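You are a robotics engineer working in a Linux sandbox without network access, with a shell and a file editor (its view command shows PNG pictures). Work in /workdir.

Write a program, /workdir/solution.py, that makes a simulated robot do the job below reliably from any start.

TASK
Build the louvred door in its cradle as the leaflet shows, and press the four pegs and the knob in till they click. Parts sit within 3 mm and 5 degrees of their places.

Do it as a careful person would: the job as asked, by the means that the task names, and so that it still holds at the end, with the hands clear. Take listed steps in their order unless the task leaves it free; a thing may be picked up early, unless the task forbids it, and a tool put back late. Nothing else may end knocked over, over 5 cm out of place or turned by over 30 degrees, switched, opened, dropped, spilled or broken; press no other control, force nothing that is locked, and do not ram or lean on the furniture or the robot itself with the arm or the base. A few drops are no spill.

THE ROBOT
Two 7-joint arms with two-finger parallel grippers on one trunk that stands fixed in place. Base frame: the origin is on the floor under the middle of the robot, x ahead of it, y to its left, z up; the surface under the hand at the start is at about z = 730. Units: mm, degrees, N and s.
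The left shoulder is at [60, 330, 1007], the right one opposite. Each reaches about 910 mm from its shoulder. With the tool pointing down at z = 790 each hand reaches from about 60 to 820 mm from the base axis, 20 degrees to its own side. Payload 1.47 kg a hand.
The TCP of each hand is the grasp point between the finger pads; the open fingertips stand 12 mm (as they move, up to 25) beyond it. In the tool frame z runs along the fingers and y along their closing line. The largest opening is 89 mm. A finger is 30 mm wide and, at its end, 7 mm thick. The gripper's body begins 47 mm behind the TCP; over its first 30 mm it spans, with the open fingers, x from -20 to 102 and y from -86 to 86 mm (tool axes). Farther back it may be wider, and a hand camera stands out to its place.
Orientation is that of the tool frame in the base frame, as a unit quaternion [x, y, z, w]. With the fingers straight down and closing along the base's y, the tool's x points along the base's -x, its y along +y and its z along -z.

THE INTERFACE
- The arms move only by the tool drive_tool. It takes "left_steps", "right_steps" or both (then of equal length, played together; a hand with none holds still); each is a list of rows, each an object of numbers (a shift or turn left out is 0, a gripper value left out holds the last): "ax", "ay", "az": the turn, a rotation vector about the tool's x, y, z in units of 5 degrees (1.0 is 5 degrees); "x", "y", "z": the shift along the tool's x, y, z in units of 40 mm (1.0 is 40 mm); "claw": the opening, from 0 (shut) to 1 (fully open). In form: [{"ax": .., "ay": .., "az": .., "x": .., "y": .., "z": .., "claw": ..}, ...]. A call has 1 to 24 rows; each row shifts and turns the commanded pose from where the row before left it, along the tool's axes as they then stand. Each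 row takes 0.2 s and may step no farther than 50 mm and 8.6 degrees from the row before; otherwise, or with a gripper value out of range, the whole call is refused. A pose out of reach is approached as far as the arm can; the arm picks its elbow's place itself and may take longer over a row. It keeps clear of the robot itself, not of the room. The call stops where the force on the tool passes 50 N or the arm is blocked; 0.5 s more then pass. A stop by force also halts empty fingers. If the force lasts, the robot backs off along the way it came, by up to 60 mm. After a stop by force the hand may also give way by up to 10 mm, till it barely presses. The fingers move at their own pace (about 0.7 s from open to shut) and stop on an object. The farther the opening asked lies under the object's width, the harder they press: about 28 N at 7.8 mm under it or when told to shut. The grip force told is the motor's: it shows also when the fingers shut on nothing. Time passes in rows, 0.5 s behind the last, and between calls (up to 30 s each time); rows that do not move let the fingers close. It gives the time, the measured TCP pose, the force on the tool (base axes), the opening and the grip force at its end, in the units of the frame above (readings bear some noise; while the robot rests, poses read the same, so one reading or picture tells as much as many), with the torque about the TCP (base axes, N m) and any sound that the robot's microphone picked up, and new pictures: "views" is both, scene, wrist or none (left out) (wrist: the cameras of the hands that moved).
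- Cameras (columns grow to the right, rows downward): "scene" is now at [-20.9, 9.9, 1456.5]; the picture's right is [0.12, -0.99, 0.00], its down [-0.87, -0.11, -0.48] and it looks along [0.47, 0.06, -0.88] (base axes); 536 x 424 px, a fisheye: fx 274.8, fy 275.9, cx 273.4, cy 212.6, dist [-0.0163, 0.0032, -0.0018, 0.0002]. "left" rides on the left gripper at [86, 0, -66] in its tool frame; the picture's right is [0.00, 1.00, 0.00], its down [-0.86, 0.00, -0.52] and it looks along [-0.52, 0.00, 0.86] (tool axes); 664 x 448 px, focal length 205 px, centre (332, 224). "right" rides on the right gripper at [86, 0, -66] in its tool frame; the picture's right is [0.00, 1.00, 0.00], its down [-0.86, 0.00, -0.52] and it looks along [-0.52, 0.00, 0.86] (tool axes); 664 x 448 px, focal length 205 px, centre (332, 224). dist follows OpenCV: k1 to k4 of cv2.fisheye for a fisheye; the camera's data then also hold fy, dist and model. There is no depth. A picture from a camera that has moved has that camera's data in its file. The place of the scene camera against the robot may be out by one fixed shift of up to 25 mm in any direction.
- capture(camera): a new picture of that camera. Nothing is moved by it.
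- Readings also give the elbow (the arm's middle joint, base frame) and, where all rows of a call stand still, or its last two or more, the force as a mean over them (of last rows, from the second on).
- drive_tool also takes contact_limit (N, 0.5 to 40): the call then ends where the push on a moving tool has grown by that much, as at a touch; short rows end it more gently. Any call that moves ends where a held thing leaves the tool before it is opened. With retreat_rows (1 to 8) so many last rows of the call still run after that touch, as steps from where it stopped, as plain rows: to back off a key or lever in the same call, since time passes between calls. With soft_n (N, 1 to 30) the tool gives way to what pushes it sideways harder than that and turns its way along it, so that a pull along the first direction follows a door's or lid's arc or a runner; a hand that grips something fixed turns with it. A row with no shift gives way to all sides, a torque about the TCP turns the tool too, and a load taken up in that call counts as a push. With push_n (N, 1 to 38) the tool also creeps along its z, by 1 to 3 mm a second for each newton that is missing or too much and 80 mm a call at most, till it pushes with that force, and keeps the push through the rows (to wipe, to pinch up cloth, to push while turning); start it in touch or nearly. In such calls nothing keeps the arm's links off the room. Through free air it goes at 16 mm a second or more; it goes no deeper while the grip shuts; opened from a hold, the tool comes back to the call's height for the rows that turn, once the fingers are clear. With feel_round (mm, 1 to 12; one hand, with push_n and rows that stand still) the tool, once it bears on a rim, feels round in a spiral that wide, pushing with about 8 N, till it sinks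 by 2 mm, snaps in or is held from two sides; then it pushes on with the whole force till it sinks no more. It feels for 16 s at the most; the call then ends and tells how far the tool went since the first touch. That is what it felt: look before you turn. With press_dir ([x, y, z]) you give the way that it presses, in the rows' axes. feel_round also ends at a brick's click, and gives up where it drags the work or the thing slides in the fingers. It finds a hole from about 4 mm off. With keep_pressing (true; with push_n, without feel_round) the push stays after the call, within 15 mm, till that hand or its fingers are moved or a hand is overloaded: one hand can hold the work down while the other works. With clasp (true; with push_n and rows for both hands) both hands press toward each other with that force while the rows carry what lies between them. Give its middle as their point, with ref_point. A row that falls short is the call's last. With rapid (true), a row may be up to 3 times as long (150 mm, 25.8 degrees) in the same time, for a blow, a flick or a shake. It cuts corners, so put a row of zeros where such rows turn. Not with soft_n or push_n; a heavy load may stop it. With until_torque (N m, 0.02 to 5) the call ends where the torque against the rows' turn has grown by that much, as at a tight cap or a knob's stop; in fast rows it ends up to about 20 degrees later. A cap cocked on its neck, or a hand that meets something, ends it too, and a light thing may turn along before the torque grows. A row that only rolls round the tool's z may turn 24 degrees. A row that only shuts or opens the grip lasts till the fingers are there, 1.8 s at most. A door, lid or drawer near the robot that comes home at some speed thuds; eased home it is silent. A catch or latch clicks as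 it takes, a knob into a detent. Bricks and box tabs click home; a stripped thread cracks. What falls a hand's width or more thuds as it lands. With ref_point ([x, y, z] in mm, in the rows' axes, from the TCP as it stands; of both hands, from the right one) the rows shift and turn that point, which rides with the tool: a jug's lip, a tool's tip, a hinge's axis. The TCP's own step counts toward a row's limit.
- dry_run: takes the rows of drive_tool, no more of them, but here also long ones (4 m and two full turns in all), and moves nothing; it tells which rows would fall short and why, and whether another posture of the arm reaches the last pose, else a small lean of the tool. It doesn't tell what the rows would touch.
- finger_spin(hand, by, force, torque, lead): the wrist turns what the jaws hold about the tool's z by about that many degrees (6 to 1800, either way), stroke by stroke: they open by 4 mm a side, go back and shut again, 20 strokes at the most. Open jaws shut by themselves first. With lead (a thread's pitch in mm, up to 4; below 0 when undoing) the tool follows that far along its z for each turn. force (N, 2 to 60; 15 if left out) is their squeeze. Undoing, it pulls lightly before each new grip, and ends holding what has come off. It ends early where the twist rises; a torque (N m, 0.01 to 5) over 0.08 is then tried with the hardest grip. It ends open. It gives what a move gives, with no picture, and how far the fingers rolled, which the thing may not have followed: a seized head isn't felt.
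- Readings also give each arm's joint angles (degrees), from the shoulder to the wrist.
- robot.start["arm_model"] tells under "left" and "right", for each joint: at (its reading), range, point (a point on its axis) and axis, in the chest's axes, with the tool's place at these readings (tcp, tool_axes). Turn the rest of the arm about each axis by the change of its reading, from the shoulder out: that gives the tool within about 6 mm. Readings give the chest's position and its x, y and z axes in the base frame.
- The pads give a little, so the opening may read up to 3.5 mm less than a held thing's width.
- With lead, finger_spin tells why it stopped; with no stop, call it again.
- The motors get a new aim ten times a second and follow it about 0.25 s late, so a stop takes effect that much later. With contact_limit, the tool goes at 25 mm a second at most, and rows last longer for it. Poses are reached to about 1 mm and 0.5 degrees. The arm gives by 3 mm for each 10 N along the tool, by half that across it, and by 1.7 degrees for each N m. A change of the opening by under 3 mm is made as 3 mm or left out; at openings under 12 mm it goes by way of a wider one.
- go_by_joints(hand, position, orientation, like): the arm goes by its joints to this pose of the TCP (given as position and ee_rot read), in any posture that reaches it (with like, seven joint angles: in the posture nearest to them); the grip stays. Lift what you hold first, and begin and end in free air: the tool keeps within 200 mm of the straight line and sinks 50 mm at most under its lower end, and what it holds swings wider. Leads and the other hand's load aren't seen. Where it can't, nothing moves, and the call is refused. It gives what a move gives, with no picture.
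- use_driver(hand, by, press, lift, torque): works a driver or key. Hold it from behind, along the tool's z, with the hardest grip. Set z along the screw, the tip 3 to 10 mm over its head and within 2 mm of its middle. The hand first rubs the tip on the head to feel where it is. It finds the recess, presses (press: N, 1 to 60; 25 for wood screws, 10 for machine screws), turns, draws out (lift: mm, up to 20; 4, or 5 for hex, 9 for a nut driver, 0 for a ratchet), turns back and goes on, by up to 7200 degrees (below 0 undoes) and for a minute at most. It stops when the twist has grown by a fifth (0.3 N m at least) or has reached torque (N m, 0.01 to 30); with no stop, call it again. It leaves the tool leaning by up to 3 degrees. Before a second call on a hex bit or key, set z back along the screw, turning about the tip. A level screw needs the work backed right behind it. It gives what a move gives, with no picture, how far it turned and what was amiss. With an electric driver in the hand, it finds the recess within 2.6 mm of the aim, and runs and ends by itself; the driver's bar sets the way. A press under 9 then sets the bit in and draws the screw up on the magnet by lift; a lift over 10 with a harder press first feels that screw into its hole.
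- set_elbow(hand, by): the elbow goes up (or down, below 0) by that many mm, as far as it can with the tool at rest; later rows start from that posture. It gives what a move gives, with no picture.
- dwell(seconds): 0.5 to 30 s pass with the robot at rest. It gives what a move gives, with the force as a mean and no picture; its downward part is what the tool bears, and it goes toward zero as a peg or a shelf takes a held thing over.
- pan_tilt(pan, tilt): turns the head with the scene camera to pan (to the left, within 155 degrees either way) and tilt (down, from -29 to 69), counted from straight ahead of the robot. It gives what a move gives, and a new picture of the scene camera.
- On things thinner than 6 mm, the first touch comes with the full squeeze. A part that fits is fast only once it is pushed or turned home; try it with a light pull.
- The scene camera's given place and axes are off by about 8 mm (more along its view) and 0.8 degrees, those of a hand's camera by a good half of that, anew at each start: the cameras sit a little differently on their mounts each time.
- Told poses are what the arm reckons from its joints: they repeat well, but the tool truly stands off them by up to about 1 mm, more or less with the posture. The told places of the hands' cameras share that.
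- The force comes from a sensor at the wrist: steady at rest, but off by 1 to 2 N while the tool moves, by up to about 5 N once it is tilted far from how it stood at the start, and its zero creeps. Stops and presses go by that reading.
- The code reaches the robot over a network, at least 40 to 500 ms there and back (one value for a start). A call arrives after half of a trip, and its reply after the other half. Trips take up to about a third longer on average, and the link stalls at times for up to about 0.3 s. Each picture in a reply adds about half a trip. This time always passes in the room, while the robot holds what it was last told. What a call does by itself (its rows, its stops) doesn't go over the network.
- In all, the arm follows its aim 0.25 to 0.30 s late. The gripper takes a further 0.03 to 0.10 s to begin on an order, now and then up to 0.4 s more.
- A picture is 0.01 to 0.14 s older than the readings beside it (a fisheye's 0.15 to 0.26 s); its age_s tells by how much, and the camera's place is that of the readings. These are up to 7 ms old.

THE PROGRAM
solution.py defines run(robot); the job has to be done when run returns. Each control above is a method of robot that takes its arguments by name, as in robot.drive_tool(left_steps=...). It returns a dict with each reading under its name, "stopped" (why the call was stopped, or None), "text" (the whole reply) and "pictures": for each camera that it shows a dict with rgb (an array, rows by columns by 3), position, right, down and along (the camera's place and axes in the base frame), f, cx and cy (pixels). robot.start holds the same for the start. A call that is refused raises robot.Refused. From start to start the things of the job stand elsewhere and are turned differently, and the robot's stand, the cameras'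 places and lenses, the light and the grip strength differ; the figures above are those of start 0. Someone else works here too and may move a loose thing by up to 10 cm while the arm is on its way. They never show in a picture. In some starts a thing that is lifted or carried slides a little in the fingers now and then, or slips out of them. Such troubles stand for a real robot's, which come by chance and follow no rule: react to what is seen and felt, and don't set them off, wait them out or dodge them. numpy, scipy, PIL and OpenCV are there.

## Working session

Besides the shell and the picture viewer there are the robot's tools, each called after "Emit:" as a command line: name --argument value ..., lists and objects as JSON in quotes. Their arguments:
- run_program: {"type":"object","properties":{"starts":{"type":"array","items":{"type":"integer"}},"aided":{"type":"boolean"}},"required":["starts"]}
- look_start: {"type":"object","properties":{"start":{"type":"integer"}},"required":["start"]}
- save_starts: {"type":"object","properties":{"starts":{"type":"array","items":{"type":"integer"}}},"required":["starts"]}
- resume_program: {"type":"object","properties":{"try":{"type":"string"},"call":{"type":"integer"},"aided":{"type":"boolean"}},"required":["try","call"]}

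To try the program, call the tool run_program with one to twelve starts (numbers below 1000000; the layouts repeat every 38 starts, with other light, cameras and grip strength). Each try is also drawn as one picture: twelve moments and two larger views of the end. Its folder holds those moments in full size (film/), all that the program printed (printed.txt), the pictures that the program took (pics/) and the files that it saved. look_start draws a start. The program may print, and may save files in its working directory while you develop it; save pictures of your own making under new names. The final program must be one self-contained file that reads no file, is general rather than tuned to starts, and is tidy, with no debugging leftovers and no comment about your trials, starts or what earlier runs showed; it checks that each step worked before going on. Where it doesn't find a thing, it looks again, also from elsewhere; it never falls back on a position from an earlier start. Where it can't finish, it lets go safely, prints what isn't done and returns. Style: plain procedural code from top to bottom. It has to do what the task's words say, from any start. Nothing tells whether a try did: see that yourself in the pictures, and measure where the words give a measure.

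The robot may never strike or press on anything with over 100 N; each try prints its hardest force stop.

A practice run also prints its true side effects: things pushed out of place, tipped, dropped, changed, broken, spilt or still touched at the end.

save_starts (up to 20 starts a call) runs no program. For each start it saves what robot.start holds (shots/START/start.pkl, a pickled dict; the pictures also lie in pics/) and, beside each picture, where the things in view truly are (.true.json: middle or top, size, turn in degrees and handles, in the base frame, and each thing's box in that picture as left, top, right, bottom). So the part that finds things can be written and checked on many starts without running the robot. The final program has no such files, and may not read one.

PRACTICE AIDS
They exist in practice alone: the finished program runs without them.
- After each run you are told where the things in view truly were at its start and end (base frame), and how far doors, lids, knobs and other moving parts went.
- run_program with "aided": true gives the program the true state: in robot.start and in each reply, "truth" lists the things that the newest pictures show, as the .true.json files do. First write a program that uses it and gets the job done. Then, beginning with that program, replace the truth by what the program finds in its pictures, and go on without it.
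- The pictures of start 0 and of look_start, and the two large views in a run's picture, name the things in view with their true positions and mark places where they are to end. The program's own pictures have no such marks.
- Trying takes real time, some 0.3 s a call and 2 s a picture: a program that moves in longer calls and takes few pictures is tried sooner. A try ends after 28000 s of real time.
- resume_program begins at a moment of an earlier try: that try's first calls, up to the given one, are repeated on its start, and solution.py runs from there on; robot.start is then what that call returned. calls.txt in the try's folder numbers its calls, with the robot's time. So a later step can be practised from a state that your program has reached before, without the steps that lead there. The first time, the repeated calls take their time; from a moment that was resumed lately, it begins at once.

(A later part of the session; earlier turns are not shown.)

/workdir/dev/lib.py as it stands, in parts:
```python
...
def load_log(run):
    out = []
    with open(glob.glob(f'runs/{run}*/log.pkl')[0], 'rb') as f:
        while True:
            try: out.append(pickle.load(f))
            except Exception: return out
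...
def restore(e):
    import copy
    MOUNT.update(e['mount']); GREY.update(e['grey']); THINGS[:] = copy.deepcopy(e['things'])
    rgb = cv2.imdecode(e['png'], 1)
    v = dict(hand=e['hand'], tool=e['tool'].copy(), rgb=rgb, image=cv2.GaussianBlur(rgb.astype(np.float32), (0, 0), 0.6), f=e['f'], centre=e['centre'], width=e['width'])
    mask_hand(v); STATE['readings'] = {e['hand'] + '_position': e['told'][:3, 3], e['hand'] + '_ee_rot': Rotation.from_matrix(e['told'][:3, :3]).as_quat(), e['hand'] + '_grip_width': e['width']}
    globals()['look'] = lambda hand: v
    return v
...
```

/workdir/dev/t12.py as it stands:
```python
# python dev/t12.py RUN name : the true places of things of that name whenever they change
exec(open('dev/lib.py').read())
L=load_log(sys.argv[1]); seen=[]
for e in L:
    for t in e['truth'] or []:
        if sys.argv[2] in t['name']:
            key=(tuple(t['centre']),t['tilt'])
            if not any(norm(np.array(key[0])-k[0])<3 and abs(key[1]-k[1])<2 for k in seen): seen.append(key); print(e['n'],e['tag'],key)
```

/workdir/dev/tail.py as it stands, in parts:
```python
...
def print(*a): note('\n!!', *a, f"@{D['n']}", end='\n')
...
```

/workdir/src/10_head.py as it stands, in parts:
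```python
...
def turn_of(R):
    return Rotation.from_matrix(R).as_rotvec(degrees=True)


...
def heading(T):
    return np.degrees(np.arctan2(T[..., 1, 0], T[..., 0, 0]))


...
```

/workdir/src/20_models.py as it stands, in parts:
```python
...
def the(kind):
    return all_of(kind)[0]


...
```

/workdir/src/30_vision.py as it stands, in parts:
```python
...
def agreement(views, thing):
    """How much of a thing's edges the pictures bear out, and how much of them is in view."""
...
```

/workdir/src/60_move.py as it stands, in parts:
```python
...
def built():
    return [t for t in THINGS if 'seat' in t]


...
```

View /workdir/viz/a.png

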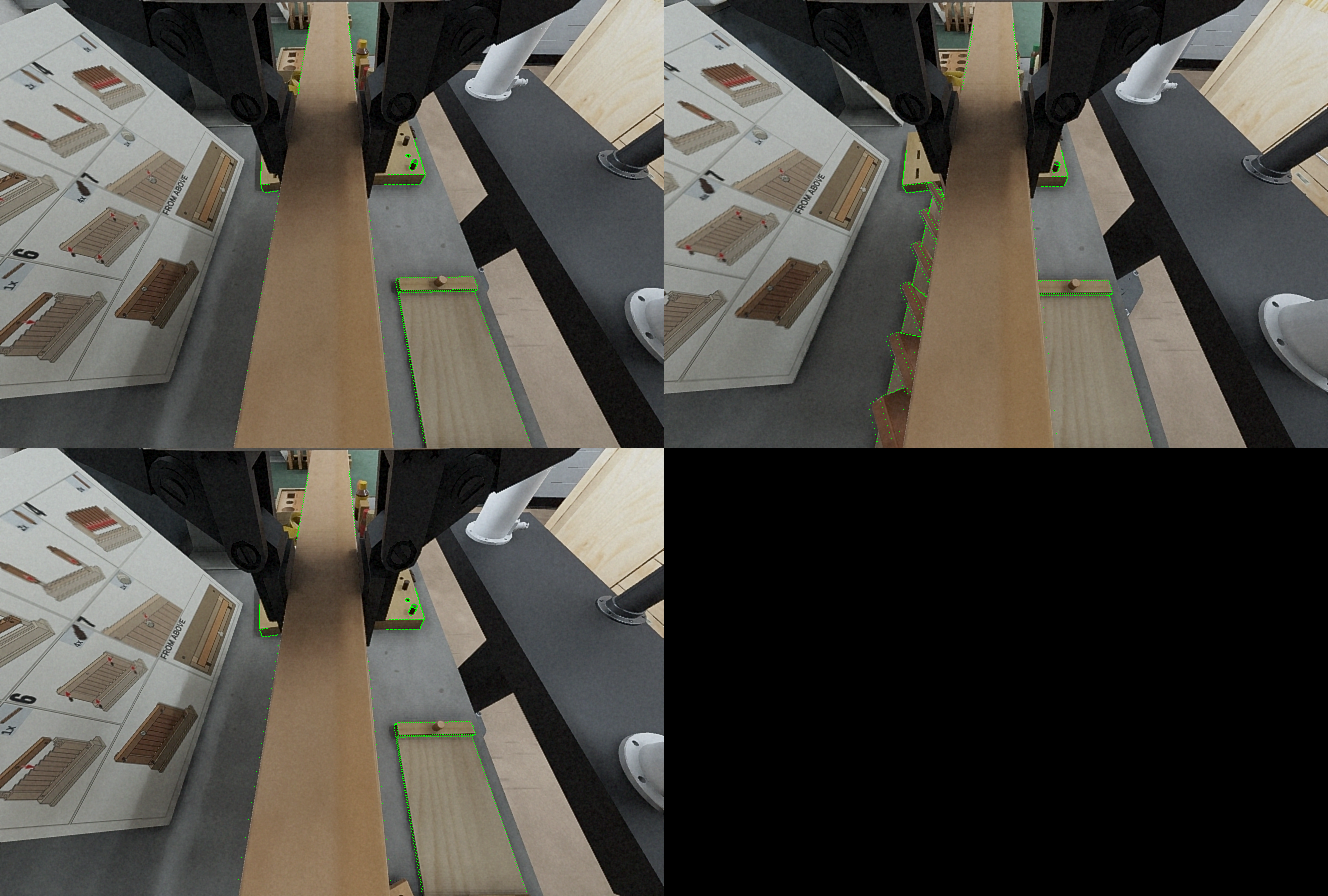

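```bash
cd /workdir; grep -A3 -E '^12 ' runs/046_start{62,63,67,68,72,74,75}/out.txt | cut -c1-900 | grep -v -E '^--|peg@'; python dev/t12.py 046_start63 rail; python dev/t12.py 046_start68 rail
```

```text
runs/046_start62/out.txt:12 knob st@354 | R c5 w28 t15>15 d0.6 m88@358 g28.0 T(-0.2 -0.1 24.3)(-0.2 0.3 0.0) m85@379 t=592
runs/046_start62/out.txt-close peg:3 [71, 64, 62] | R c11 w12 t0>0 d1.3 m71@434 g12.3 ~(-0.9 -0.4 10.9) T(-0.4 0.1 15.3) | press <heard: snap> R t0 w65.2/26 short4@464 t=747
runs/046_start63/out.txt:12 knob st@334 | L c6 w28 t0>0 d1.5 m91@337 g28.1 ~(-0.3 0.2 -1.7)(0.3 -0.3 -0.1) <feel it sank and bears again, or is> t(-1.7 -0.6 7.2)(-1.3 -0.5 0.3) T(0.5 -1.1 23.7)(-0.0 -0.2 -0.2) m79@374 t=680
runs/046_start63/out.txt-close  [58, 62, 66, 65] | R c9 w12 t30>60 d0.7 m56@427 g12.2 ~(-0.9 0.0 10.6) T(-0.6 0.7 15.2) | press <heard: snap> L t1 w65.2/28 short3@459 t=858
runs/046_start67/out.txt:12 knob st@361 | L c5 w28 t0>0 d0.8 m91@364 g27.9 ~(0.5 -0.2 -1.5)(-0.0 -0.1 0.0) <feel > t(0.1 -1.3 -0.2)(-0.8 -0.4 0.5) short5@386 ~(0.5 -0.9 -0.1)(-0.0 -0.1 -0.0) <feel it sank and bears again, or is> T(-2.3 2.0 24.1)(0.5 -0.5 0.1) m77@399 t=662
runs/046_start67/out.txt-close  [57, 57, 79, 77] | R c9 w12 t45>45 d1.3 m66@451 g12.3 ~(-0.2 0.1 5.4) T(0.1 0.5 14.5) | press <heard: snap> L t1 w65.3/26 t=821
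runs/046_start68/out.txt:12 knob st@339 | L c5 w28 t0>0 d1.4 m91@343 g27.9 ~(0.3 -0.3 -1.0)(-0.2 -0.5 0.1) <feel it sank and bears again, or is> t(-0.1 -0.0 6.4)(-0.5 -0.2 0.3) h(0.0 1.6 -3.1)@366 h(-0.1 -1.2 1.6)@368 ~(0.4 -0.2 13.3)(0.3 0.1 0.0) <feel > t(-7.6 -2.5 17.3)(3.9 -0.4 0.3) short6@377 h(-0.0 -0.5 1.8)@380 s11@380 s21@382 
runs/046_start68/out.txt-!! knob stile: the cradle is not where it was @382
runs/046_start68/out.txt-survey t=726 cpu=20 cradle(545.9 260.0) peg:3
runs/046_start68/out.txt:12 knob st@425 | L c6 w28 t15>15 d1.0 m91@429 g27.9 T(0.2 0.2 25.5)(-0.1 -0.2 -0.1) m79@454 t=788
runs/046_start68/out.txt-close peg:3 [61, 64, 49] | R c9 w12 t30>60 d0.6 m59@507 g12.2 ~(-1.1 0.2 10.5) T(-0.9 1.2 14.8) | press <heard: snap> L t0 w65.3/28 t=950
runs/046_start72/out.txt:12 knob st@332 | R c6 w28 t30>30 d1.3 m80@335 g28.1 T(-0.5 0.1 24.2)(-0.2 0.4 0.1) m67@355 t=597
runs/046_start72/out.txt-close peg:3 [78, 77, 67] | R c10 w12 t0>15 d0.8 m82@410 g12.4 ~(-1.1 -0.2 12.4) T(-0.6 0.0 14.4) | press <heard: snap> R t5 w65.2/23 t=760
runs/046_start74/out.txt:12 knob st@394 | R c4 w28 t0>0 d1.5 m91@398 g28.0 ~(0.2 0.3 -2.9)(0.1 -0.0 0.1) <feel > t(3.4 -0.3 -1.2)(0.3 -0.3 0.8) ~(0.5 0.2 -1.7)(0.3 -0.2 0.0) <feel > t(3.6 1.8 -1.5)(0.2 -0.3 -0.3) short5@433 ~(0.1 0.3 -2.4)(0.2 -0.1 0.3) <feel > t(0.9 -2.1 -1.2)(0.4 -0.2 -0.3) short3@449 ~(0.5 0.9 -0.6)(0.2 -0.0 0.1) <feel > t(1.8 1.3 -0.4)(-0.0 0.1 0.4) short7@465 
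runs/046_start74/out.txt-!! knob stile: the knob stile would not go in @467
runs/046_start74/out.txt-survey t=913 cpu=18 cradle(445.6 109.6) 
runs/046_start74/out.txt:12 knob st@510 | R c4 w28 t1>0 d1.3 m91@514 g28.0 h(0.0 12.4 0.1)@522 T(0.1 0.9 24.8)(0.3 -0.1 0.1) m85@534 t=969
runs/046_start74/out.txt-close  [55, 62, 73, 72] | L c10 w12 t45>45 d1.7 m70@591 g12.4 [refused@601] ~(0.2 -0.1 10.0) T(0.5 -0.4 15.8) | press <heard: snap> L t0 w65.2/28 t=1139
runs/046_start75/out.txt:12 knob st@343 | L c6 w28 t0>0 d0.9 m90@347 g28.0 T(-0.1 -0.3 24.6)(-0.3 -0.1 0.1) m84@367 t=577
runs/046_start75/out.txt-close  [61, 62, 77, 71] | R c10 w12 t30>60 d0.5 m69@419 g12.3 ~(0.1 0.0 11.2) T(-0.1 0.5 14.6) | press <heard: snap> R t1 w65.2/28 t=725
4 survey ((440.0, -20.0, 820.0), 0)
4 survey ((440.0, -100.0, 820.0), 0)
72 grip rail ((440.0, -20.0, 868.0), 0)
75 grip rail ((499.0, 405.0, 927.0), 0)
77 grip rail ((521.0, 407.0, 928.0), 1)
79 grip rail ((544.0, 408.0, 928.0), 0)
84 seat rail ((543.0, 409.0, 874.0), 0)
96 grip rail ((440.0, -101.0, 868.0), 0)
99 grip rail ((494.0, 108.0, 927.0), 0)
101 grip rail ((516.0, 108.0, 926.0), 0)
103 grip rail ((539.0, 109.0, 928.0), 0)
109 seat rail ((538.0, 108.0, 874.0), 0)
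362 grip knob stile ((442.0, 510.0, 745.0), 90)
5 survey ((440.0, -20.0, 820.0), 0)
5 survey ((435.0, -263.0, 750.0), 90)
76 grip rail ((440.0, -20.0, 868.0), 0)
79 grip rail ((501.0, 409.0, 926.0), 0)
81 grip rail ((523.0, 410.0, 928.0), 0)
83 grip rail ((546.0, 411.0, 929.0), 1)
90 seat rail ((545.0, 411.0, 874.0), 0)
102 grip rail ((435.0, -264.0, 799.0), 90)
107 grip rail ((500.0, 109.0, 928.0), 179)
109 grip rail ((523.0, 110.0, 926.0), 180)
111 grip rail ((546.0, 110.0, 927.0), 180)
116 seat rail ((545.0, 111.0, 874.0), 180)
366 grip knob stile ((460.0, 484.0, 753.0), 97)
643 close ((405.0, -60.0, 745.0), 0)
```

```bash
cd /workdir; for f in runs/0{2,3,4}*_start*/out.txt; do grep -H -E '^12 knob st' $f | head -1 | sed -E 's/runs\/([0-9]+)_start([0-9]+)\/out.txt:12 knob st@[0-9]+ \|/\1 \2/; s/d[0-9.]+ m[0-9]+@[0-9]+ g[0-9.]+//; s/<feel[^>]*>/F/g; s/ m[0-9]+@.*//' | cut -c1-200; done; grep -n "FITS =" -A4 src/20_models.py; grep -n "STAND_OFF =\|HOVER\b.*=\|^EASY\|^LIFT" src/*.py
```

```text
022 0 R c5 w28 t15>15  
022 1 L c5 w28 t0>0  
025 1 L c5 w28 t0>0  T(0.7 0.2 23.2)(-0.0 -0.0 -0.0) p-1.3
032 0 R c5 w28 t15>15  T(0.1 0.2 24.0)(-0.3 0.2 0.1) p-1.5
032 2 R c5 w28 t15>15  T(0.3 -0.1 24.5)(-0.3 -0.1 0.0) p0.3
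032 3 R c5 w28 t15>15  T(0.1 0.4 24.7)(0.0 0.2 -0.1) p0.5
032 4 R c7 w28 t30>30  T(0.5 0.1 23.7)(0.3 -0.1 0.1) p-0.6
032 6 R c7 w28 t30>30  T(-0.2 -0.3 24.1)(0.3 0.2 -0.1) p-0.9
033 0 R c5 w28 t15>15  ~(0.9 0.3 7.4)(0.6 -0.5 -0.3) F T(0.4 -0.6 24.2)(-1.1 -0.1 -0.1) p-1.4
033 10 R c6 w28 t30>30  ~(0.2 0.3 -6.1)(0.4 -0.2 -0.0) F t(0.9 3.0 -6.3)(0.4 -0.3 -0.9) short7@412 h(-2.7 4.9 0.2)@414 ~(0.4 0.8 -1.0)(0.7 -0.3 0.1) F t(-1.1 0.5 -0.7)(0.7 -0.0 -1.5) short6@427 short4
033 6 R c6 w28 t30>30  ~(0.4 0.5 21.7)(0.4 -0.1 0.0) F T(0.4 1.5 22.7)(0.5 -0.1 2.2) short7@387 p-0.8
033 8 R c5 w28 t15>15  h(-0.9 3.7 0.1)@355 h(0.8 -3.2 -0.5)@357 T(0.3 -0.2 24.9)(-0.3 -0.0 -0.1) p-1.5
033 9 R c6 w28 t30>30  T(-0.2 -0.7 23.3)(-0.0 0.1 0.2) p-0.8
038 18 L c5 w28 t0>0  T(0.5 -0.3 23.7)(-0.1 -0.0 -0.0) p0.7
038 19 R c5 w28 t15>15  T(0.2 -0.2 24.5)(-0.1 -0.0 -0.0) p-1.2
038 23 R c5 w28 t15>15  T(-0.2 0.1 25.3)(-0.1 -0.1 0.4) p0.4
038 28 L c6 w28 t15>15  T(-0.3 0.4 24.7)(0.3 0.2 -0.1) p-2.3
038 33 R c7 w28 t30>30  T(0.1 0.9 24.6)(0.1 -0.0 -0.1) short3@428 p2.6
039 12 R c7 w28 t30>30  T(-0.2 -0.3 24.0)(0.1 -0.3 -0.0) p-1.1
039 15 L c5 w28 t0>0  T(0.3 0.0 24.2)(0.0 0.1 -0.1) p-1.0
039 17 L c4 w28 t0>0  T(0.2 0.3 24.0)(0.0 -0.1 0.2) p-1.5
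039 22 L c5 w28 t0>0  T(0.3 -0.1 24.8)(0.1 0.2 0.0) p-0.6
039 26 R c7 w28 t30>30  ~(0.2 1.2 11.7)(-0.1 -0.2 -0.1) F T(-0.9 1.5 25.4)(0.6 -0.5 1.5) short8@369 
039 27 L c4 w28 t0>0  T(0.7 0.3 24.0)(-0.1 0.2 0.1) p-0.6
039 31 L c5 w28 t0>0  T(0.3 -0.9 23.8)(0.1 -0.2 0.1) p-0.1
039 35 R c6 w28 t15>15  T(-0.1 0.4 24.4)(-0.4 -0.2 -0.1) p-0.3
039 7 L c5 w28 t0>0  h(-0.1 5.5 -0.1)@592 T(0.4 -0.7 23.4)(0.0 -0.2 0.2) p-1.6
043 13 R c5 w28 t15>15  ~(0.2 -0.4 4.5)(-0.0 0.2 0.0) F T(-0.0 0.4 25.0)(1.1 -0.2 -0.7) short7@854
043 14 R c6 w28 t30>30  T(-0.1 0.5 25.2)(-0.2 -0.1 0.0)
043 16 R c5 w28 t16>15  T(-0.2 0.4 25.4)(-0.0 0.2 -0.2)
043 20 R c6 w28 t15>15  h(-0.2 2.1 1.0)@484 T(0.1 0.5 26.1)(0.2 0.3 0.1)
043 21 R c5 w28 t15>15  T(0.8 0.2 24.6)(-0.5 0.1 0.2)
046 62 R c5 w28 t15>15  T(-0.2 -0.1 24.3)(-0.2 0.3 0.0)
046 63 L c6 w28 t0>0  ~(-0.3 0.2 -1.7)(0.3 -0.3 -0.1) F t(-1.7 -0.6 7.2)(-1.3 -0.5 0.3) T(0.5 -1.1 23.7)(-0.0 -0.2 -0.2)
046 67 L c5 w28 t0>0  ~(0.5 -0.2 -1.5)(-0.0 -0.1 0.0) F t(0.1 -1.3 -0.2)(-0.8 -0.4 0.5) short5@386 ~(0.5 -0.9 -0.1)(-0.0 -0.1 -0.0) F T(-2.3 2.0 24.1)(0.5 -0.5 0.1)
046 68 L c5 w28 t0>0  ~(0.3 -0.3 -1.0)(-0.2 -0.5 0.1) F t(-0.1 -0.0 6.4)(-0.5 -0.2 0.3) h(0.0 1.6 -3.1)@366 h(-0.1 -1.2 1.6)@368 ~(0.4 -0.2 13.3)(0.3 0.1 0.0) F t(-7.6 -2.5 17.3)(3.9 -0.4 0.3) short6@
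046 72 R c6 w28 t30>30  T(-0.5 0.1 24.2)(-0.2 0.4 0.1)
046 74 R c4 w28 t0>0  ~(0.2 0.3 -2.9)(0.1 -0.0 0.1) F t(3.4 -0.3 -1.2)(0.3 -0.3 0.8) ~(0.5 0.2 -1.7)(0.3 -0.2 0.0) F t(3.6 1.8 -1.5)(0.2 -0.3 -0.3) short5@433 ~(0.1 0.3 -2.4)(0.2 -0.1 0.3) F t(0.9 -2.
046 75 L c6 w28 t0>0  T(-0.1 -0.3 24.6)(-0.3 -0.1 0.1)
src/50_plan.py:158:HOVER, LIFT, STAND_OFF = 60, 48, 28
src/50_plan.py:159:EASY, TIGHT, RASH = 12, 21, 45      # costs of plans: taken at once, better with more room made first, never taken
```

```bash
cd /workdir; sed -n 150,374p src/50_plan.py
```

```text
    raise Trouble('no free path')


# ---------------------------------------------------------------- grasps

# For each kind: how deep it sits in its seat, how deep it is pushed before it is let go, and with what force.
FITS = {'hinge stile': (11.3, 11.3, 7), 'knob stile': (24, 24, 9), 'rail': (24, 13, 6), 'slat': (18, 9, 6),
        'peg': (22, 14, 4.5), 'knob': (10, 8, 4.5)}
HOVER, LIFT, STAND_OFF = 60, 48, 28
EASY, TIGHT, RASH = 12, 21, 45      # costs of plans: taken at once, better with more room made first, never taken
SIDEWAYS = frame(np.array([Z, X, Y]).T)


def grip_sites(kind):
    """Pairs of faces to hold a part by, as frames with y along the closing line, half sizes and contact points."""
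    model, sites = SHAPES[kind], []
    for box in model['boxes'][-1:] if kind == 'knob' else model['boxes']:
        for axes in [SIDEWAYS] if 'stile' in kind else [np.eye(4), spin(90 * Z)][:2 - model['round']]:
            half = abs((box[1] - box[0]) @ axes[:3, :3]) / 2
            across = [0] if model['round'] else np.arange(1 - half[0], half[0], 2)
            points = list(itertools.product(across, [0], np.arange(1 - half[2], half[2], 2)))
            sites.append((shift(box.mean(0)) @ axes, half, np.array(points), 18 if model['round'] else 4))
    if kind == 'peg':
        sites.append((spin(90 * X), np.array([6, 21, 6]), np.array([[1.5, 0, 0], [-1.5, 0, 0]]), 40))
    return sites


def grasps_of(kind):
    """The ways to hold a part: tool poses in its frame, with widths, openings, contact points and costs."""
    if kind not in GRASPS:
        found, own = [], solids(np.eye(4), SHAPES[kind]['boxes'])
        for site, (hx, hy, hz), points, area in grip_sites(kind):
            for tilt in range(0, 91, 15):
                across, along = 15.5 * turn(tilt * Z)[:2, 0]
                leads = {9, 12, 15, 22, 30, 42, 2 * hz - 3, 2 * hz - 1.2} if hz < 100 else set()
                leads = [lead for lead in leads if lead < 45] + [hz + along] * int(hz > 30)
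                sinks = {hx - 1.2, hx - 4, 9 - hx, 1, 8, 15.5, round(2 * across - 2, 1)}
                tips = frame(turn((180 + tilt) * Y), [(across - sink, 0, hz - lead + along) for lead in leads for sink in sinks])
                local = apply(inverse(tips), points)
                touch = (abs(local[..., 0]) < 14) & (local[..., 2] < (-4 if SHAPES[kind]['round'] else -2.5)) & (local[..., 2] > -36)
                for tip, contact in zip(tips, touch):
                    if contact.sum() * area < 50:
                        continue
                    middle = points[contact].mean(0)
                    spread = np.sqrt(np.mean(norm(points[contact] - middle) ** 2))
                    cost = 30 / np.sqrt(contact.sum() * area) + 3 / (1 + spread) + abs(apply(inverse(tip), middle[None])[0, 0]) / 20
                    for mirror, side, room in itertools.product((0 * X, X, Y, Z), (0, 180), (8, 3.5)):
                        mirrored = site @ spin(180 * mirror)
                        tool = mirrored @ tip @ spin(side * Z) @ shift(-fingertip(2 * hy) * Z)
                        found.append((tool, 2 * hy, 2 * (hy + room), apply(mirrored, middle[None])[0], hx < 5.5, cost + 4 / room))
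        grasps = dict(zip(('tool', 'width', 'opening', 'contact', 'narrow', 'cost'), map(np.array, zip(*found))))
        gaps_to_part = clearance(hand_solids(grasps['tool'], grasps['width'] + 3), own)
        fine = (gaps_to_part[:, :6].min(1) > 1) & (gaps_to_part[:, 6:].min(1) > 4)
        for back in (15, 30):
            fine &= clearance(hand_solids(grasps['tool'] @ shift(-back * Z), grasps['opening']), own).min(1) > 2
        GRASPS[kind] = {key: value[fine] for key, value in grasps.items()}
    return GRASPS[kind]


def hand_solids(tools, widths):
    distinct_widths, index = np.unique(np.broadcast_to(widths, len(tools)), return_inverse=True)
    return solids(tools, np.reshape([gripper_boxes(width) for width in distinct_widths], (-1, *gripper_boxes(0).shape))[index])


def risk(stops, hard):
    """A cost for bringing the hand to a series of stops, each given as tool poses and openings."""
    shape_of_all, clutter = stops[0][0].shape[:-2], clutter_solids()
    tilt = np.degrees(np.arccos(np.clip(-stops[0][0][..., 2, 2], -1, 1))).ravel()
    worst = np.where(tilt < 92, 0, np.inf)
    for tools, widths in stops:
        live = np.flatnonzero(np.isfinite(worst))
        boxes = hand_solids(tools.reshape(-1, 4, 4)[live], np.broadcast_to(widths, shape_of_all).ravel()[live])
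        gap = clearance(boxes, hard, 14)
        fingers, body = gap[:, :4].min(1), gap[:, 4:].min(1)
        free = (fingers > -1) & (body > -1)
        fingers, body, to_clutter = fingers[free], body[free], clearance((boxes[0][free], boxes[1][free]), clutter, 20).min(1)
        cost = 2 * np.exp(-fingers / 2) + 5 * np.exp(-body / 4) + 20 * ((fingers < 0.3) | (body < 2.5))
        cost += np.where(to_clutter > 0, 25 * np.exp(-abs(to_clutter) / 5), np.inf)
        worst[live[free]], worst[live[~free]] = np.maximum(worst[live[free]], cost), np.inf
    return (worst + (tilt / 60) ** 2).reshape(shape_of_all)


def backed(tools, distance):
    return tools @ shift(-distance * Z)


def equivalents(kind, pose):
    """The poses that a part cannot be told from; a round one is rolled with its x or z axis upward first."""
    if not SHAPES[kind]['round']:
        return pose @ SHAPES[kind]['flips']
    roll = np.degrees(np.arctan2(pose[2, 1], pose[2, 0]))
    return pose @ spin((roll + np.arange(0, 360, 15))[:, None] * Z)


def weight(kind):
    return 6e-6 * np.prod(SHAPES[kind]['boxes'][:, 1] - SHAPES[kind]['boxes'][:, 0], axis=1).sum()


def sagging(kind, grasps, poses):
    """A cost for holding a part off its middle, for each grasp and pose of the part."""
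    return norm((poses[:, :3, :3] @ grasps['contact'].T)[:, :2].transpose(2, 0, 1)) * weight(kind) / 36


def letting_go(width):
    return np.maximum(12.2, width + 6)


def pick_options(part, grasps):
    """For each grasp and each equivalent pose of the part: the tool poses of the pick and their cost."""
    poses = equivalents(part['kind'], part['pose'])[:None if SHAPES[part['kind']]['round'] else 1]
    tools, opening = poses @ grasps['tool'][:, None], grasps['opening'][:, None]
    stops = [(backed(tools, back), opening) for back in (0, 20, HOVER)] + [(tools, grasps['width'][:, None])]
    cost = risk(stops, hard_solids(part)) + sagging(part['kind'], grasps, poses)
    return np.stack([backed(tools, HOVER), tools, shift(LIFT * Z) @ tools], 2), cost


def mouth_pose(berth, kind):
    """The pose of a part that is about to enter a berth, and the direction out of it."""
    base = berth['owner']['pose']
    way = base[:3, :3] @ berth['way']
    return shift(berth['depth'] * way) @ base @ berth['pose'], way


def place_options(part, grasps, berths):
    """For each grasp and each way into the berths: the tool poses of the placing and their cost.

    It is shaky to push a part in that the camera sees end on or cannot see go in, or that is held by narrow edges.
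    """
    kind, legs, costs = part['kind'], [], []
    for berth in berths:
        mouth, way = mouth_pose(berth, kind)
        poses = equivalents(kind, mouth)
        tools, opening = poses @ grasps['tool'][:, None], letting_go(grasps['width'])[:, None]
        before, inside = shift(STAND_OFF * way) @ tools, shift(-berth['push'] * way) @ tools
        stops = [(backed(inside, back), opening) for back in (0, 20, HOVER)] + [(before, grasps['width'][:, None])]
        eyes = tools @ CAMERA
        sight = unit(mouth[:3, 3] + SHAPES[kind]['boxes'][..., 2].min() * way - eyes[..., :3, 3])
        unseen = abs(np.sum(sight * eyes[..., :3, 1], -1)) > 0.63
        end_on = (kind == 'slat') * np.exp(-(1 + sight @ way) / 0.012)
        shaky = (1.5 * (1 + sight @ way) + 4 * end_on + 6 * unseen + 8 * grasps['narrow'][:, None]) * (berth['push'] > 0)
        costs.append(risk(stops, hard_solids(part)) + sagging(kind, grasps, poses) + shaky)
        legs.append(np.stack([before, inside, backed(inside, HOVER)], 2))
    return np.concatenate(legs, 1), np.concatenate(costs, 1)


def stretch(hand, legs):
    """A quick guess at the cost of reaching tool poses."""
    distance = norm(backed(legs, 247)[..., :3, 3] - ARM[hand]['point'][0]).max(-1)
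    return np.where(distance < 715, np.exp((distance - 690) / 40), np.inf)


def shortlist(costs, groups):
    """The rows and columns of a table's cheapest entries, with one row of each group at most in a column."""
    row, column = np.unravel_index(np.argsort(costs, axis=None)[:np.isfinite(costs).sum()], costs.shape)
    first = np.sort(np.unique(groups[row] * costs.shape[1] + column, return_index=True)[1])[:60]
    return row[first], column[first]


def plan_transfer(part, berths):
    """The best hand and grasp that can both pick a part and put it into one of the berths, or None."""
    grasps = grasps_of(part['kind'])
    picks, pick_costs = pick_options(part, grasps)
    usable = np.isfinite(pick_costs.min(1))
    grasps, picks, pick_costs = {key: value[usable] for key, value in grasps.items()}, picks[usable], pick_costs[usable]
    places, place_costs = place_options(part, grasps, berths)
    turned = np.unique(grasps['tool'][:, :3, :3].round(2) + 0, axis=0, return_inverse=True)[1].ravel()
    best = None
    for hand in HANDS:
        taking, putting = grasps['cost'][:, None] + pick_costs + stretch(hand, picks), place_costs + stretch(hand, places)
        g, i = shortlist(taking + putting.min(1, keepdims=True), turned)
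        guess = np.full(taking.shape, np.inf)
        guess[turned[g], i] = postures(hand, picks[g, i])[1] if len(g) else 0
        g, j = shortlist(putting + (taking + guess[turned]).min(1, keepdims=True), turned)
        if not len(g):
            continue
        i = (taking + guess[turned])[g].argmin(1)
        q, effort = postures(hand, np.concatenate([picks[g, i], places[g, j]]))
        change = abs(q[:len(g)] - q[len(g):]).max(1) / 300 + 0.6 * (hand != STATE['working'])
        cost = taking[g, i] + putting[g, j] + effort[:len(g)] + effort[len(g):] + change
        k = cost.argmin()
        if cost[k] < (best['cost'] if best else np.inf):
            best = dict(part=part, hand=hand, posture=q[k], cost=cost[k], tool=grasps['tool'][g[k]],
                        pose=equivalents(part['kind'], part['pose'])[i[k]],
                        pads=apply(inverse(grasps['tool'][g[k]]), grasps['contact'][g[k], None])[0],
                        width=grasps['width'][g[k]], opening=grasps['opening'][g[k]], place=places[g[k], j[k], 0])
    return best


def easiest_way(legs, costs):
    """Of several series of tool poses with their costs: the whole cost, hand, posture and number of the best one."""
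    best = np.inf, None, None, None
    for hand in HANDS:
        total = costs + stretch(hand, legs) + 0.6 * (hand != STATE['working'])
        options = np.argsort(total)[:min(80, np.isfinite(total).sum())]
        if len(options):
            q, effort = postures(hand, legs[options])
            k = (total[options] + effort).argmin()
            best = min(best, (total[options[k]] + effort[k], hand, q[k], options[k]), key=lambda way: way[0])
    return best


def riders(thing):
    """A thing and the parts that stand on it."""
    on_top = solids(shift(10 * Z) @ thing['pose'], SHAPES[thing['kind']]['boxes'] * (0.9, 0.9, 1))
    return [thing] + [t for t in without(thing) if 'block' in thing['kind'] and clearance(solids_of([t]), on_top).min() < 0]


def lies_flat(thing):
    return thing['kind'] == 'slat' and abs(thing['pose'][2, 0]) > 0.8


def plan_shove(thing, move, drag):
    """How the shut fingertips can push a thing over the bench, or drag it: cost, hand, posture and first tool pose."""
    way, height = unit(move), lowest(thing['kind'], thing['pose']) + (16 if 'block' in thing['kind'] else 1.5)
    side = Z if drag else -way
    leans = turn([0 * X] + [angle * axis for angle in (-35, -18, 18, 35) for axis in (way, np.cross(Z, way))])
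    turns = (leans[:, None] @ [pointing(yaw + np.degrees(np.arctan2(way[1], way[0]))) for yaw in range(0, 360, 45)]).reshape(-1, 3, 3)
    tips = frame(turns, thing['pose'][:3, 3] * (1, 1, 0) + (height + abs(turns[:, 2]) @ (15.5, 7, 0))[:, None] * Z)
    tools = (shift(np.arange(4, 130, 2.5)[:, None, None] * side) @ backed(tips, fingertip(0))).reshape(-1, 4, 4)
    tools = tools[abs(clearance(hand_solids(tools, 0), solids_of([thing]))[:, :4].min(1) - 3.75) < 1.25]
    ends = shift(move - 4 * side) @ tools
    cost = risk([(backed(tools, back), 0) for back in (0, 20, HOVER)], hard_solids()) + 2 * (1 - (tools[:, :3, 1] @ way) ** 2)
    cost += risk([(ends, 0), ((tools + ends) / 2, 0), (backed(ends, HOVER), 0)], hard_solids(*riders(thing)))
    cost, hand, posture, k = easiest_way(np.stack([backed(tools, HOVER), tools, ends], 1), cost)
    return cost, hand, posture, tools[k or 0]
```

```bash
cd /workdir; cat > dev/k1.py <<'E'
# python dev/k1.py RUN... : the door as estimated at the looks of the knob stile's step, against the truth
exec(open('dev/lib.py').read())
for run in sys.argv[1:]:
    L=load_log(run); print(run)
    ks=[i for i,e in enumerate(L) if e['tag']=='grip knob stile']
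    for i in range(ks[0]-2, min(ks[0]+9,ks[-1]+2)):
        e=L[i]; v=restore(e); c=the('cradle')['pose']; h=the('hinge stile')['pose']; k=the('knob stile')
        T={t['name']:t for t in e['truth'] or []}
        s=f"{e['n']} {e['tag'][:9]} cr{c[:2,3].round(1)} {heading(c):.2f} hs{h[:2,3].round(1)} {heading(h):.2f} {turn_of(h[:3,:3])[:2]}"
        if 'grip' in k: p=e['told']@k['grip']; s+=f" ks{p[:3,3].round(1)} {turn_of(p[:3,:3])}"
        for n in ('hinge stile','knob stile'):
            if n in T and (n[0]=='h' or 'grip' in k): s+=f" T{n[0]}{T[n]['centre']}{T[n]['yaw']}"
        hits,total=np.sum([agreement([v], t) for t in [the('cradle')]+built()],axis=0)
        print(s, f'{hits:.0f}/{total:.0f}')
E
python dev/k1.py 046_start63 046_start67 046_start68 046_start74
```

```text
046_start63
334 seat slat cr[540.9 258.5] -0.97 hs[540.7 258.5] -0.98 [-0.05 -0.17] Th[541.0, 259.0, 797.0]-91.0 1169/1571
337 pick knob cr[541.3 258.1] -0.96 hs[541.3 258.1] -0.96 [0. 0.] Th[541.0, 259.0, 797.0]-91.0 126/312
345 grip knob cr[541.3 258.1] -0.96 hs[541.3 258.1] -0.96 [0. 0.] ks[344.5 352.7 811.5] [-0.27 -0.41  0.16] Th[541.0, 259.0, 797.0]-91.0 Tk[344.0, 354.0, 811.0]-90.0 85/251
348 grip knob cr[541.3 258.1] -0.96 hs[541.3 258.1] -0.96 [0. 0.] ks[ 496.4  257.9 1002.6] [-0.25  0.01 -0.7 ] Th[541.0, 259.0, 797.0]-91.0 Tk[496.0, 259.0, 1002.0]-91.0 214/451
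350 grip knob cr[541.4 258.5] -0.99 hs[541.3 258.5] -0.99 [-0.02 -0.11] ks[ 518.3  257.6 1006. ] [ 0.26  0.09 -1.18] Th[541.0, 259.0, 797.0]-91.0 Tk[518.0, 259.0, 1005.0]-91.0 43/45
352 grip knob cr[542.4 258.4] -1.07 hs[542.4 258.3] -1.07 [ 0.02 -0.01] ks[ 542.6  258.9 1003.6] [-0.11 -0.32 -1.18] Th[541.0, 259.0, 797.0]-91.0 Tk[543.0, 260.0, 1003.0]-91.0 3/14
362 grip knob cr[541.5 257.7] -1.03 hs[543.2 258.4] -1.03 [-0.01  0.05] ks[ 496.7  257.7 1001.8] [-0.51  0.09 -0.69] Th[541.0, 258.0, 797.0]-91.0 Tk[497.0, 259.0, 1001.0]-91.0 138/521
364 grip knob cr[541.6 258.4] -1.04 hs[541.5 258.4] -1.04 [ 0.04 -0.14] ks[ 519.   257.7 1005.2] [ 0.5   0.12 -1.13] Th[541.0, 258.0, 797.0]-91.0 Tk[519.0, 259.0, 1005.0]-91.0 44/45
366 grip knob cr[542.2 258.3] -1.06 hs[542.2 258.3] -1.06 [ 0.01 -0.03] ks[ 542.2  258.7 1003. ] [ 0.08  0.16 -1.23] Th[541.0, 258.0, 797.0]-91.0 Tk[542.0, 260.0, 1002.0]-91.0 12/14
374 seat knob cr[541.9 258.3] -1.07 hs[541.8 258.3] -1.07 [ 0.   -0.02] Th[541.0, 258.0, 797.0]-91.0 192/343
046_start67
361 seat slat cr[545.8 259.4] -0.25 hs[545.8 259.5] -0.22 [ 0.07 -0.05] Th[545.0, 260.0, 797.0]-90.0 1057/1705
364 pick knob cr[546.1 259.6] -0.26 hs[546.1 259.6] -0.26 [0. 0.] Th[545.0, 260.0, 797.0]-90.0 132/483
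372 grip knob cr[546.1 259.6] -0.26 hs[546.1 259.6] -0.26 [0. 0.] ks[366.7 314.1 811.2] [ 0.04 -0.   -0.73] Th[545.0, 260.0, 797.0]-90.0 Tk[366.0, 313.0, 810.0]-90.0 92/397
375 grip knob cr[546.1 259.6] -0.26 hs[546.1 259.6] -0.26 [0. 0.] ks[ 501.1  259.8 1002.7] [ 0.06  0.01 -0.17] Th[545.0, 260.0, 797.0]-90.0 Tk[501.0, 260.0, 1002.0]-90.0 361/780
377 grip knob cr[547.5 258.9] -0.19 hs[547.1 258.9] -0.19 [-0.01 -0.33] ks[ 523.1  259.1 1002.8] [-0.21 -0.31 -0.16] Th[545.0, 260.0, 797.0]-90.0 Tk[523.0, 259.0, 1002.0]-90.0 120/218
379 grip knob cr[547.5 258. ] -0.19 hs[547.5 258.2] -0.19 [-0.14 -0.07] ks[ 547.   259.1 1003.4] [ 0.11  0.02 -0.65] Th[545.0, 260.0, 797.0]-90.0 Tk[546.0, 259.0, 1002.0]-90.0 47/60
389 grip knob cr[546.9 256.5] -0.36 hs[546.8 257.7] -0.36 [0.06 0.  ] ks[ 501.8  260.2 1002.9] [ 0.26  0.18 -0.01] Th[545.0, 260.0, 797.0]-90.0 Tk[501.0, 260.0, 1002.0]-90.0 347/815
391 grip knob cr[547.4 258.3] -0.24 hs[547.2 258.4] -0.24 [-0.04 -0.19] ks[ 524.1  259.3 1003. ] [-0.09 -0.17 -0.47] Th[545.0, 260.0, 797.0]-90.0 Tk[524.0, 259.0, 1002.0]-90.0 79/235
393 grip knob cr[546.9 259. ] -0.11 hs[546.6 258.9] -0.11 [ 0.07 -0.23] ks[ 545.7  258.9 1004.4] [ 0.   -0.39 -0.06] Th[545.0, 260.0, 797.0]-90.0 Tk[545.0, 259.0, 1003.0]-90.0 53/53
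399 seat knob cr[544.8 260.5] -0.12 hs[547.  258.5] -0.12 [-0.02 -0.01] Th[545.0, 260.0, 797.0]-90.0 91/320
046_start68
339 seat slat cr[545.3 259.7] -0.10 hs[544.9 259.9] -0.10 [-0.22 -0.31] Th[545.0, 261.0, 797.0]-90.0 1068/1558
343 pick knob cr[545.3 259.6] -0.11 hs[545.3 259.6] -0.11 [0. 0.] Th[545.0, 261.0, 797.0]-90.0 157/455
351 grip knob cr[545.3 259.6] -0.11 hs[545.3 259.6] -0.11 [0. 0.] ks[367.1 344.8 810.8] [ -0.27   0.12 -11.2 ] Th[545.0, 261.0, 797.0]-90.0 Tk[367.0, 344.0, 811.0]-101.0 127/375
354 grip knob cr[545.3 259.6] -0.11 hs[545.3 259.6] -0.11 [0. 0.] ks[ 500.4  259.8 1003. ] [-0.06  0.09 -0.26] Th[545.0, 261.0, 797.0]-90.0 Tk[501.0, 259.0, 1003.0]-90.0 389/808
356 grip knob cr[545.8 260. ] -0.03 hs[545.5 260.1] -0.04 [-0.14 -0.27] ks[ 522.7  260.2 1003.4] [-0.09 -0.31  0.12] Th[545.0, 261.0, 797.0]-90.0 Tk[523.0, 260.0, 1003.0]-90.0 87/224
358 grip knob cr[546.4 259.7] -0.04 hs[546.2 259.9] -0.04 [-0.17 -0.13] ks[ 545.8  261.  1002.8] [-0.11 -0.31  0.12] Th[545.0, 261.0, 797.0]-90.0 Tk[546.0, 261.0, 1002.0]-90.0 43/44
366 grip knob cr[546.1 259.7] 0.02 hs[546.2 259.7] 0.02 [-0.01  0.  ] ks[ 500.9  259.9 1003.8] [ 0.13  0.42 -0.2 ] Th[545.0, 261.0, 797.0]-90.0 Tk[501.0, 260.0, 1003.0]-90.0 324/820
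368 grip knob cr[546. 260.] 0.00 hs[545.8 260.1] -0.00 [-0.09 -0.25] ks[ 522.5  259.9 1002.6] [-0.18 -0.48 -0.14] Th[545.0, 261.0, 797.0]-90.0 Tk[523.0, 260.0, 1004.0]-90.0 114/283
370 grip knob cr[545.8 260.1] 0.05 hs[545.7 260.2] 0.05 [-0.06 -0.08] ks[ 546.   261.1 1003.9] [ 0.14 -0.01 -0.15] Th[545.0, 261.0, 797.0]-90.0 Tk[546.0, 261.0, 1004.0]-90.0 45/54
380 grip knob cr[538.3 257.4] 0.04 hs[546. 260.] 0.04 [-0.01 -0.  ] ks[ 500.2  259.4 1003.4] [-1.85  0.5  -0.23] Th[545.0, 260.0, 797.0]-90.0 Tk[500.0, 261.0, 1004.0]-90.0 378/852
382 grip knob cr[538.8 257. ] -0.13 hs[538.9 257. ] -0.13 [-0.01  0.1 ] ks[ 520.3  258.1 1005. ] [-0.29 -0.09  0.07] Th[545.0, 260.0, 797.0]-90.0 Tk[520.0, 259.0, 1005.0]-90.0 33/180
046_start74
394 seat slat cr[445.2 109.3] 0.06 hs[445.1 109.1] 0.07 [ 0.02 -0.03] Th[445.0, 110.0, 797.0]-90.0 1371/1728
398 pick knob cr[445.4 109.2] 0.05 hs[445.4 109.2] 0.05 [0. 0.] Th[445.0, 110.0, 797.0]-90.0 88/399
406 grip knob cr[445.4 109.2] 0.05 hs[445.4 109.2] 0.05 [0. 0.] ks[243.9 128.9 811.4] [-0.16 -0.57 -2.27] Th[445.0, 110.0, 797.0]-90.0 Tk[244.0, 128.0, 811.0]-92.0 83/361
409 grip knob cr[445.4 109.2] 0.05 hs[445.4 109.2] 0.05 [0. 0.] ks[ 400.6  109.  1002.7] [ 0.1  -0.04 -0.05] Th[445.0, 110.0, 797.0]-90.0 Tk[400.0, 108.0, 1002.0]-90.0 309/662
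411 grip knob cr[445.7 110.3] 0.11 hs[445.5 110.2] 0.11 [ 0.05 -0.13] ks[ 421.7  109.7 1005.2] [ 0.17 -0.02 -0.04] Th[445.0, 110.0, 797.0]-90.0 Tk[421.0, 109.0, 1005.0]-90.0 49/52
413 grip knob cr[445.5 109.7] 0.07 hs[445.5 109.8] 0.07 [-0.06 -0.05] ks[ 445.5  110.1 1004.2] [-0.41 -0.1   0.45] Th[445.0, 110.0, 797.0]-90.0 Tk[445.0, 110.0, 1003.0]-90.0 8/14
422 grip knob cr[457.5 115.5] 0.34 hs[454.1 115.8] 0.34 [-0.08 -0.  ] ks[ 400.6  109.4 1003. ] [-0.23  0.07  0.13] Th[445.0, 110.0, 797.0]-90.0 Tk[400.0, 109.0, 1003.0]-90.0 124/802
424 grip knob cr[456.4 115.4] 0.42 hs[456.5 115.4] 0.42 [-0.07  0.13] ks[ 428.3  112.7 1004. ] [0.05 0.25 0.1 ] Th[445.0, 110.0, 797.0]-90.0 Tk[428.0, 112.0, 1004.0]-90.0 46/205
426 grip knob cr[448.1 108.8] -1.47 hs[448.3 108.8] -1.47 [-0.04  0.15] ks[ 448.6  108.8 1003.8] [ 0.07  0.14 -1.32] Th[445.0, 110.0, 797.0]-90.0 Tk[448.0, 108.0, 1004.0]-91.0 5/6
436 grip knob cr[450.4 110.6] -1.52 hs[446.7 108.9] -1.52 [ 0.02 -0.08] ks[ 400.1  109.5 1003.1] [0.2  0.3  0.14] Th[445.0, 110.0, 797.0]-90.0 Tk[400.0, 109.0, 1003.0]-90.0 208/729
438 grip knob cr[449.3 110.7] -1.15 hs[449.6 110.9] -1.15 [-0.14  0.18] ks[ 425.6  110.2 1004.1] [-0.01 -0.16 -1.22] Th[445.0, 110.0, 797.0]-90.0 Tk[425.0, 110.0, 1004.0]-91.0 26/60
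```

```bash
cd /workdir; cat src/30_vision.py
```

```text
# ---------------------------------------------------------------- pictures and edge fitting

CAMERA = frame(np.array([Y, turn(-121.07 * Y) @ Z, turn(-31.07 * Y) @ Z]).T, (86.5, 0, -66))


def make_view(hand, picture, readings):
    axes = Rotation.from_matrix(np.array([picture['right'], picture['down'], picture['along']]).T).as_matrix()
    rgb = picture['rgb']
    view = dict(hand=hand, tool=frame(axes @ CAMERA[:3, :3].T, readings[hand + '_position']), rgb=rgb,
                image=cv2.GaussianBlur(rgb.astype(np.float32), (0, 0), 0.6), f=picture['f'],
                centre=np.array([picture['cx'], picture['cy']]) - 0.5, width=readings[hand + '_grip_width'])
    mask_hand(view)
    return view


def mask_hand(view):
    """Marks the pixels that are free of the hand itself and of the picture's border."""
    rows, columns = view['rgb'].shape[:2]
    grid = np.stack(np.meshgrid(np.arange(0.5, columns, 2), np.arange(0.5, rows, 2)), -1)
    mount = MOUNT[view['hand']]
    far = mount[:3, 3] + 400 * rays(view, grid.reshape(-1, 2)) @ view['tool'][:3, :3]
    frames, half = solids(np.eye(4), gripper_boxes(view['width'])[:-4])
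    covered = blocked(mount[:3, 3], far, frames, half + 1.2).reshape(grid.shape[:2])
    view['free'] = np.zeros((rows, columns), bool)
    view['free'][4:-4, 4:-4] = ~covered.repeat(2, 0).repeat(2, 1)[4:rows - 4, 4:columns - 4]


def camera(view):
    return view['tool'] @ MOUNT[view['hand']]


def rays(view, pixels):
    flat = (pixels - view['centre']) / view['f']
    return unit(np.concatenate([flat, np.ones_like(flat[..., :1])], -1)) @ camera(view)[:3, :3].T


def project(view, points):
    C = camera(view)
    local = (points - C[:3, 3]) @ C[:3, :3]
    return local[..., :2] / np.maximum(local[..., 2:], 1e-3) * view['f'] + view['centre']


def pixel_index(view, pixels):
    rows, columns = view['free'].shape
    return (np.clip(pixels[..., 1] + 0.5, 0, rows - 1).astype(int),
            np.clip(pixels[..., 0] + 0.5, 0, columns - 1).astype(int))


def blocked(eye, points, frames, half):
    """Whether one of the boxes lies between the eye and each point."""
    out = np.zeros(len(points), bool)
    sight = points - eye
    length = norm(sight)
    for T, size in zip(frames, half):
        middle = T[:3, 3] - eye
        near = np.flatnonzero((middle @ middle - (sight @ middle / length) ** 2 < size @ size) & ~out)
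        origin, way = -middle @ T[:3, :3], sight[near] @ T[:3, :3] + 1e-9
        first, second = (-size - origin) / way, (size - origin) / way
        enter, leave = np.minimum(first, second).max(1), np.maximum(first, second).min(1)
        out[near] = (enter < leave) & (enter < 1) & (leave > 0)
    return out


def facing(model, eye, chosen=slice(None)):
    """Which edge samples of a shape show from an eye that is given in the shape's own frame."""
    toward = unit(eye[..., None, :] - model['points'][chosen])
    one, other = (np.sum(toward * model['faces'][chosen, k], -1) for k in (0, 1))
    return np.where(model['smooth'][chosen], one * other < 0, np.maximum(one, other) > 0.1)


def visible(view, things):
    """For each thing, the edge samples that this view can show."""
    eye = camera(view)[:3, 3]
    chosen, points = [], []
    for thing in things:
        model = SHAPES[thing['kind']]
        world = apply(thing['pose'], model['points'])
        shown = facing(model, apply(inverse(thing['pose']), eye[None])[0])
        shown &= thing['view'] is view if 'view' in thing else view['free'][pixel_index(view, project(view, world))]
        chosen.append(np.flatnonzero(shown))
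        points.append(world[shown])
    present = {id(t): t for t in [*THINGS, *things] if t.get('view', view) is view}
    frames, half = solids_of(present.values(), 'cores')
    hidden = np.split(blocked(eye, np.concatenate(points), frames, half - 0.6), np.cumsum([len(c) for c in chosen]))
    return [c[~h] for c, h in zip(chosen, hidden)]


def match_edges(view, thing, chosen, reach):
    """Looks across each sample for the picture's edge: points, normals, offsets (px) and weights."""
    model = SHAPES[thing['kind']]
    points = apply(thing['pose'], model['points'][chosen])
    pixels = project(view, points)
    along = unit(project(view, points + 0.1 * model['tangent'][chosen] @ thing['pose'][:3, :3].T) - pixels)
    across = along[:, ::-1] * (-1, 1)
    steps = np.arange(-reach - 1, reach + 1.01, 0.5)
    lines = []
    for side in (-1, 0, 1):
        at = (pixels[:, None] + steps[:, None] * across[:, None] + side * along[:, None]).astype(np.float32)
        lines.append(cv2.remap(view['image'], at[..., 0], at[..., 1], cv2.INTER_CUBIC, borderMode=cv2.BORDER_REPLICATE))
    profile = sum(lines) / 3
    slope, askew = norm(profile[:, 2:] - profile[:, :-2]), norm(lines[2] - lines[0])[:, 2:-2] / 2
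    middle = slope[:, 1:-1]
    peak = (middle >= slope[:, 2:]) & (middle > slope[:, :-2]) & (askew < 0.6 * middle)
    merit = peak * np.sqrt(middle) * np.exp(-(steps[2:-2] / reach) ** 2)
    row, best = np.arange(len(points)), merit.argmax(1) + 1
    before, top, after = slope[row, best - 1], slope[row, best], slope[row, best + 1]
    offset = steps[best + 1] + 0.25 * np.clip((before - after) / np.minimum(before - 2 * top + after, -1e-6), -1, 1)
    contrast = top / (25 + profile[row, best + 1].mean(1))
    return points, across, offset, np.clip((contrast - 0.025) / 0.075, 0, 1) * (merit.max(1) > 0)


def freedom(things, shifts, turns, pivot=None):
    """Lets things move as one in a fit, by about so many mm and degrees along and about the pivot's axes."""
    pivot = shift(things[0]['pose'][:3, 3]) if pivot is None else pivot
    return things, pivot, np.r_[np.ones(3) * shifts, np.ones(3) * turns]


def fit(views, freedoms, reaches=(4, 3, 2, 1.5), calibrate=False):
    """Moves things, and with calibrate the cameras too, till their edges lie on those in the pictures."""
    things = list({id(t): t for group, _, _ in freedoms for t in group}.values())
    spread = [s for _, _, s in freedoms]
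    if calibrate:
        spread += [np.repeat((4, 0.4), 3)] * 2 + [np.repeat((0.3, 0.05), 3)] * len(views)
    spread = np.concatenate(spread)
    total = np.zeros(len(spread))
    for stage, reach in enumerate(reaches):
        if stage % 2 == 0:
            seen = [visible(view, things) for view in views]
        blocks = []
        for v, view in enumerate(views):
            C = camera(view)
            for thing, chosen in zip(things, seen[v]):
                if len(chosen) < 3:
                    continue
                points, across, offset, weight = match_edges(view, thing, chosen, reach)
                local = (points - C[:3, 3]) @ C[:3, :3]
                pull = np.c_[across, -np.sum(across * local[:, :2], 1) / local[:, 2]] * view['f'] / local[:, 2:]
                pull = pull @ C[:3, :3].T
                movers = [(k, pivot, 1) for k, (group, pivot, _) in enumerate(freedoms) if any(t is thing for t in group)]
                if calibrate:
                    movers.append((len(freedoms) + HANDS.index(view['hand']), C, -1))
                if calibrate and 'view' not in thing:
                    movers.append((len(freedoms) + 2 + v, C, -1))
                jacobian = np.hstack([sign * np.c_[pull @ P[:3, :3], np.radians(np.cross(points - P[:3, 3], pull)) @ P[:3, :3]]
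                                      for _, P, sign in movers])
                columns = np.concatenate([6 * k + np.arange(6) for k, _, _ in movers])
                blocks.append((columns, jacobian, offset, weight * SHAPES[thing['kind']]['weight'][chosen]))
        step = np.zeros(len(spread))
        for scale in (0.6, 0.3, 0.2, 0.2):
            normal, right = np.diag(spread ** -2.0), -total / spread ** 2
            for columns, jacobian, offset, weight in blocks:
                robust = weight / (1 + ((offset - jacobian @ step[columns]) / (scale * reach)) ** 2)
                normal[np.ix_(columns, columns)] += jacobian.T @ (robust[:, None] * jacobian)
                right[columns] += jacobian.T @ (robust * offset)
            step = np.linalg.solve(normal, right)
        total += step
        moves = [twist(six) for six in step.reshape(-1, 6)]
        for (group, pivot, _), move in zip(freedoms, moves):
            for thing in group:
                thing['pose'] = pivot @ move @ inverse(pivot) @ thing['pose']
        if calibrate:
            for hand, move in zip(HANDS, moves[len(freedoms):]):
                MOUNT[hand] = MOUNT[hand] @ move
            for view, move in zip(views, moves[len(freedoms) + 2:]):
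                before, view['tool'] = view['tool'], camera(view) @ move @ inverse(MOUNT[view['hand']])
                for finger in [t for t in things if t.get('view') is view]:
                    finger['pose'] = view['tool'] @ inverse(before) @ finger['pose']


def agreement(views, thing):
    """How much of a thing's edges the pictures bear out, and how much of them is in view."""
    model, hits, total = SHAPES[thing['kind']], 0, 0
    for view in views:
        chosen = visible(view, [thing])[0]
        if len(chosen):
            points, _, offset, contrast = match_edges(view, thing, chosen, 1.5)
            sight = unit(points - camera(view)[:3, 3]) @ thing['pose'][:3, :3]
            weight = model['weight'][chosen] * norm(np.cross(sight, model['tangent'][chosen]))
            hits += np.sum(weight * np.sqrt(contrast) * np.exp(-(offset / 0.9) ** 4))
            total += weight.sum()
    return hits, total


def support(views, thing):
    hits, total = agreement(views, thing)
    return hits / (total + 5)
```

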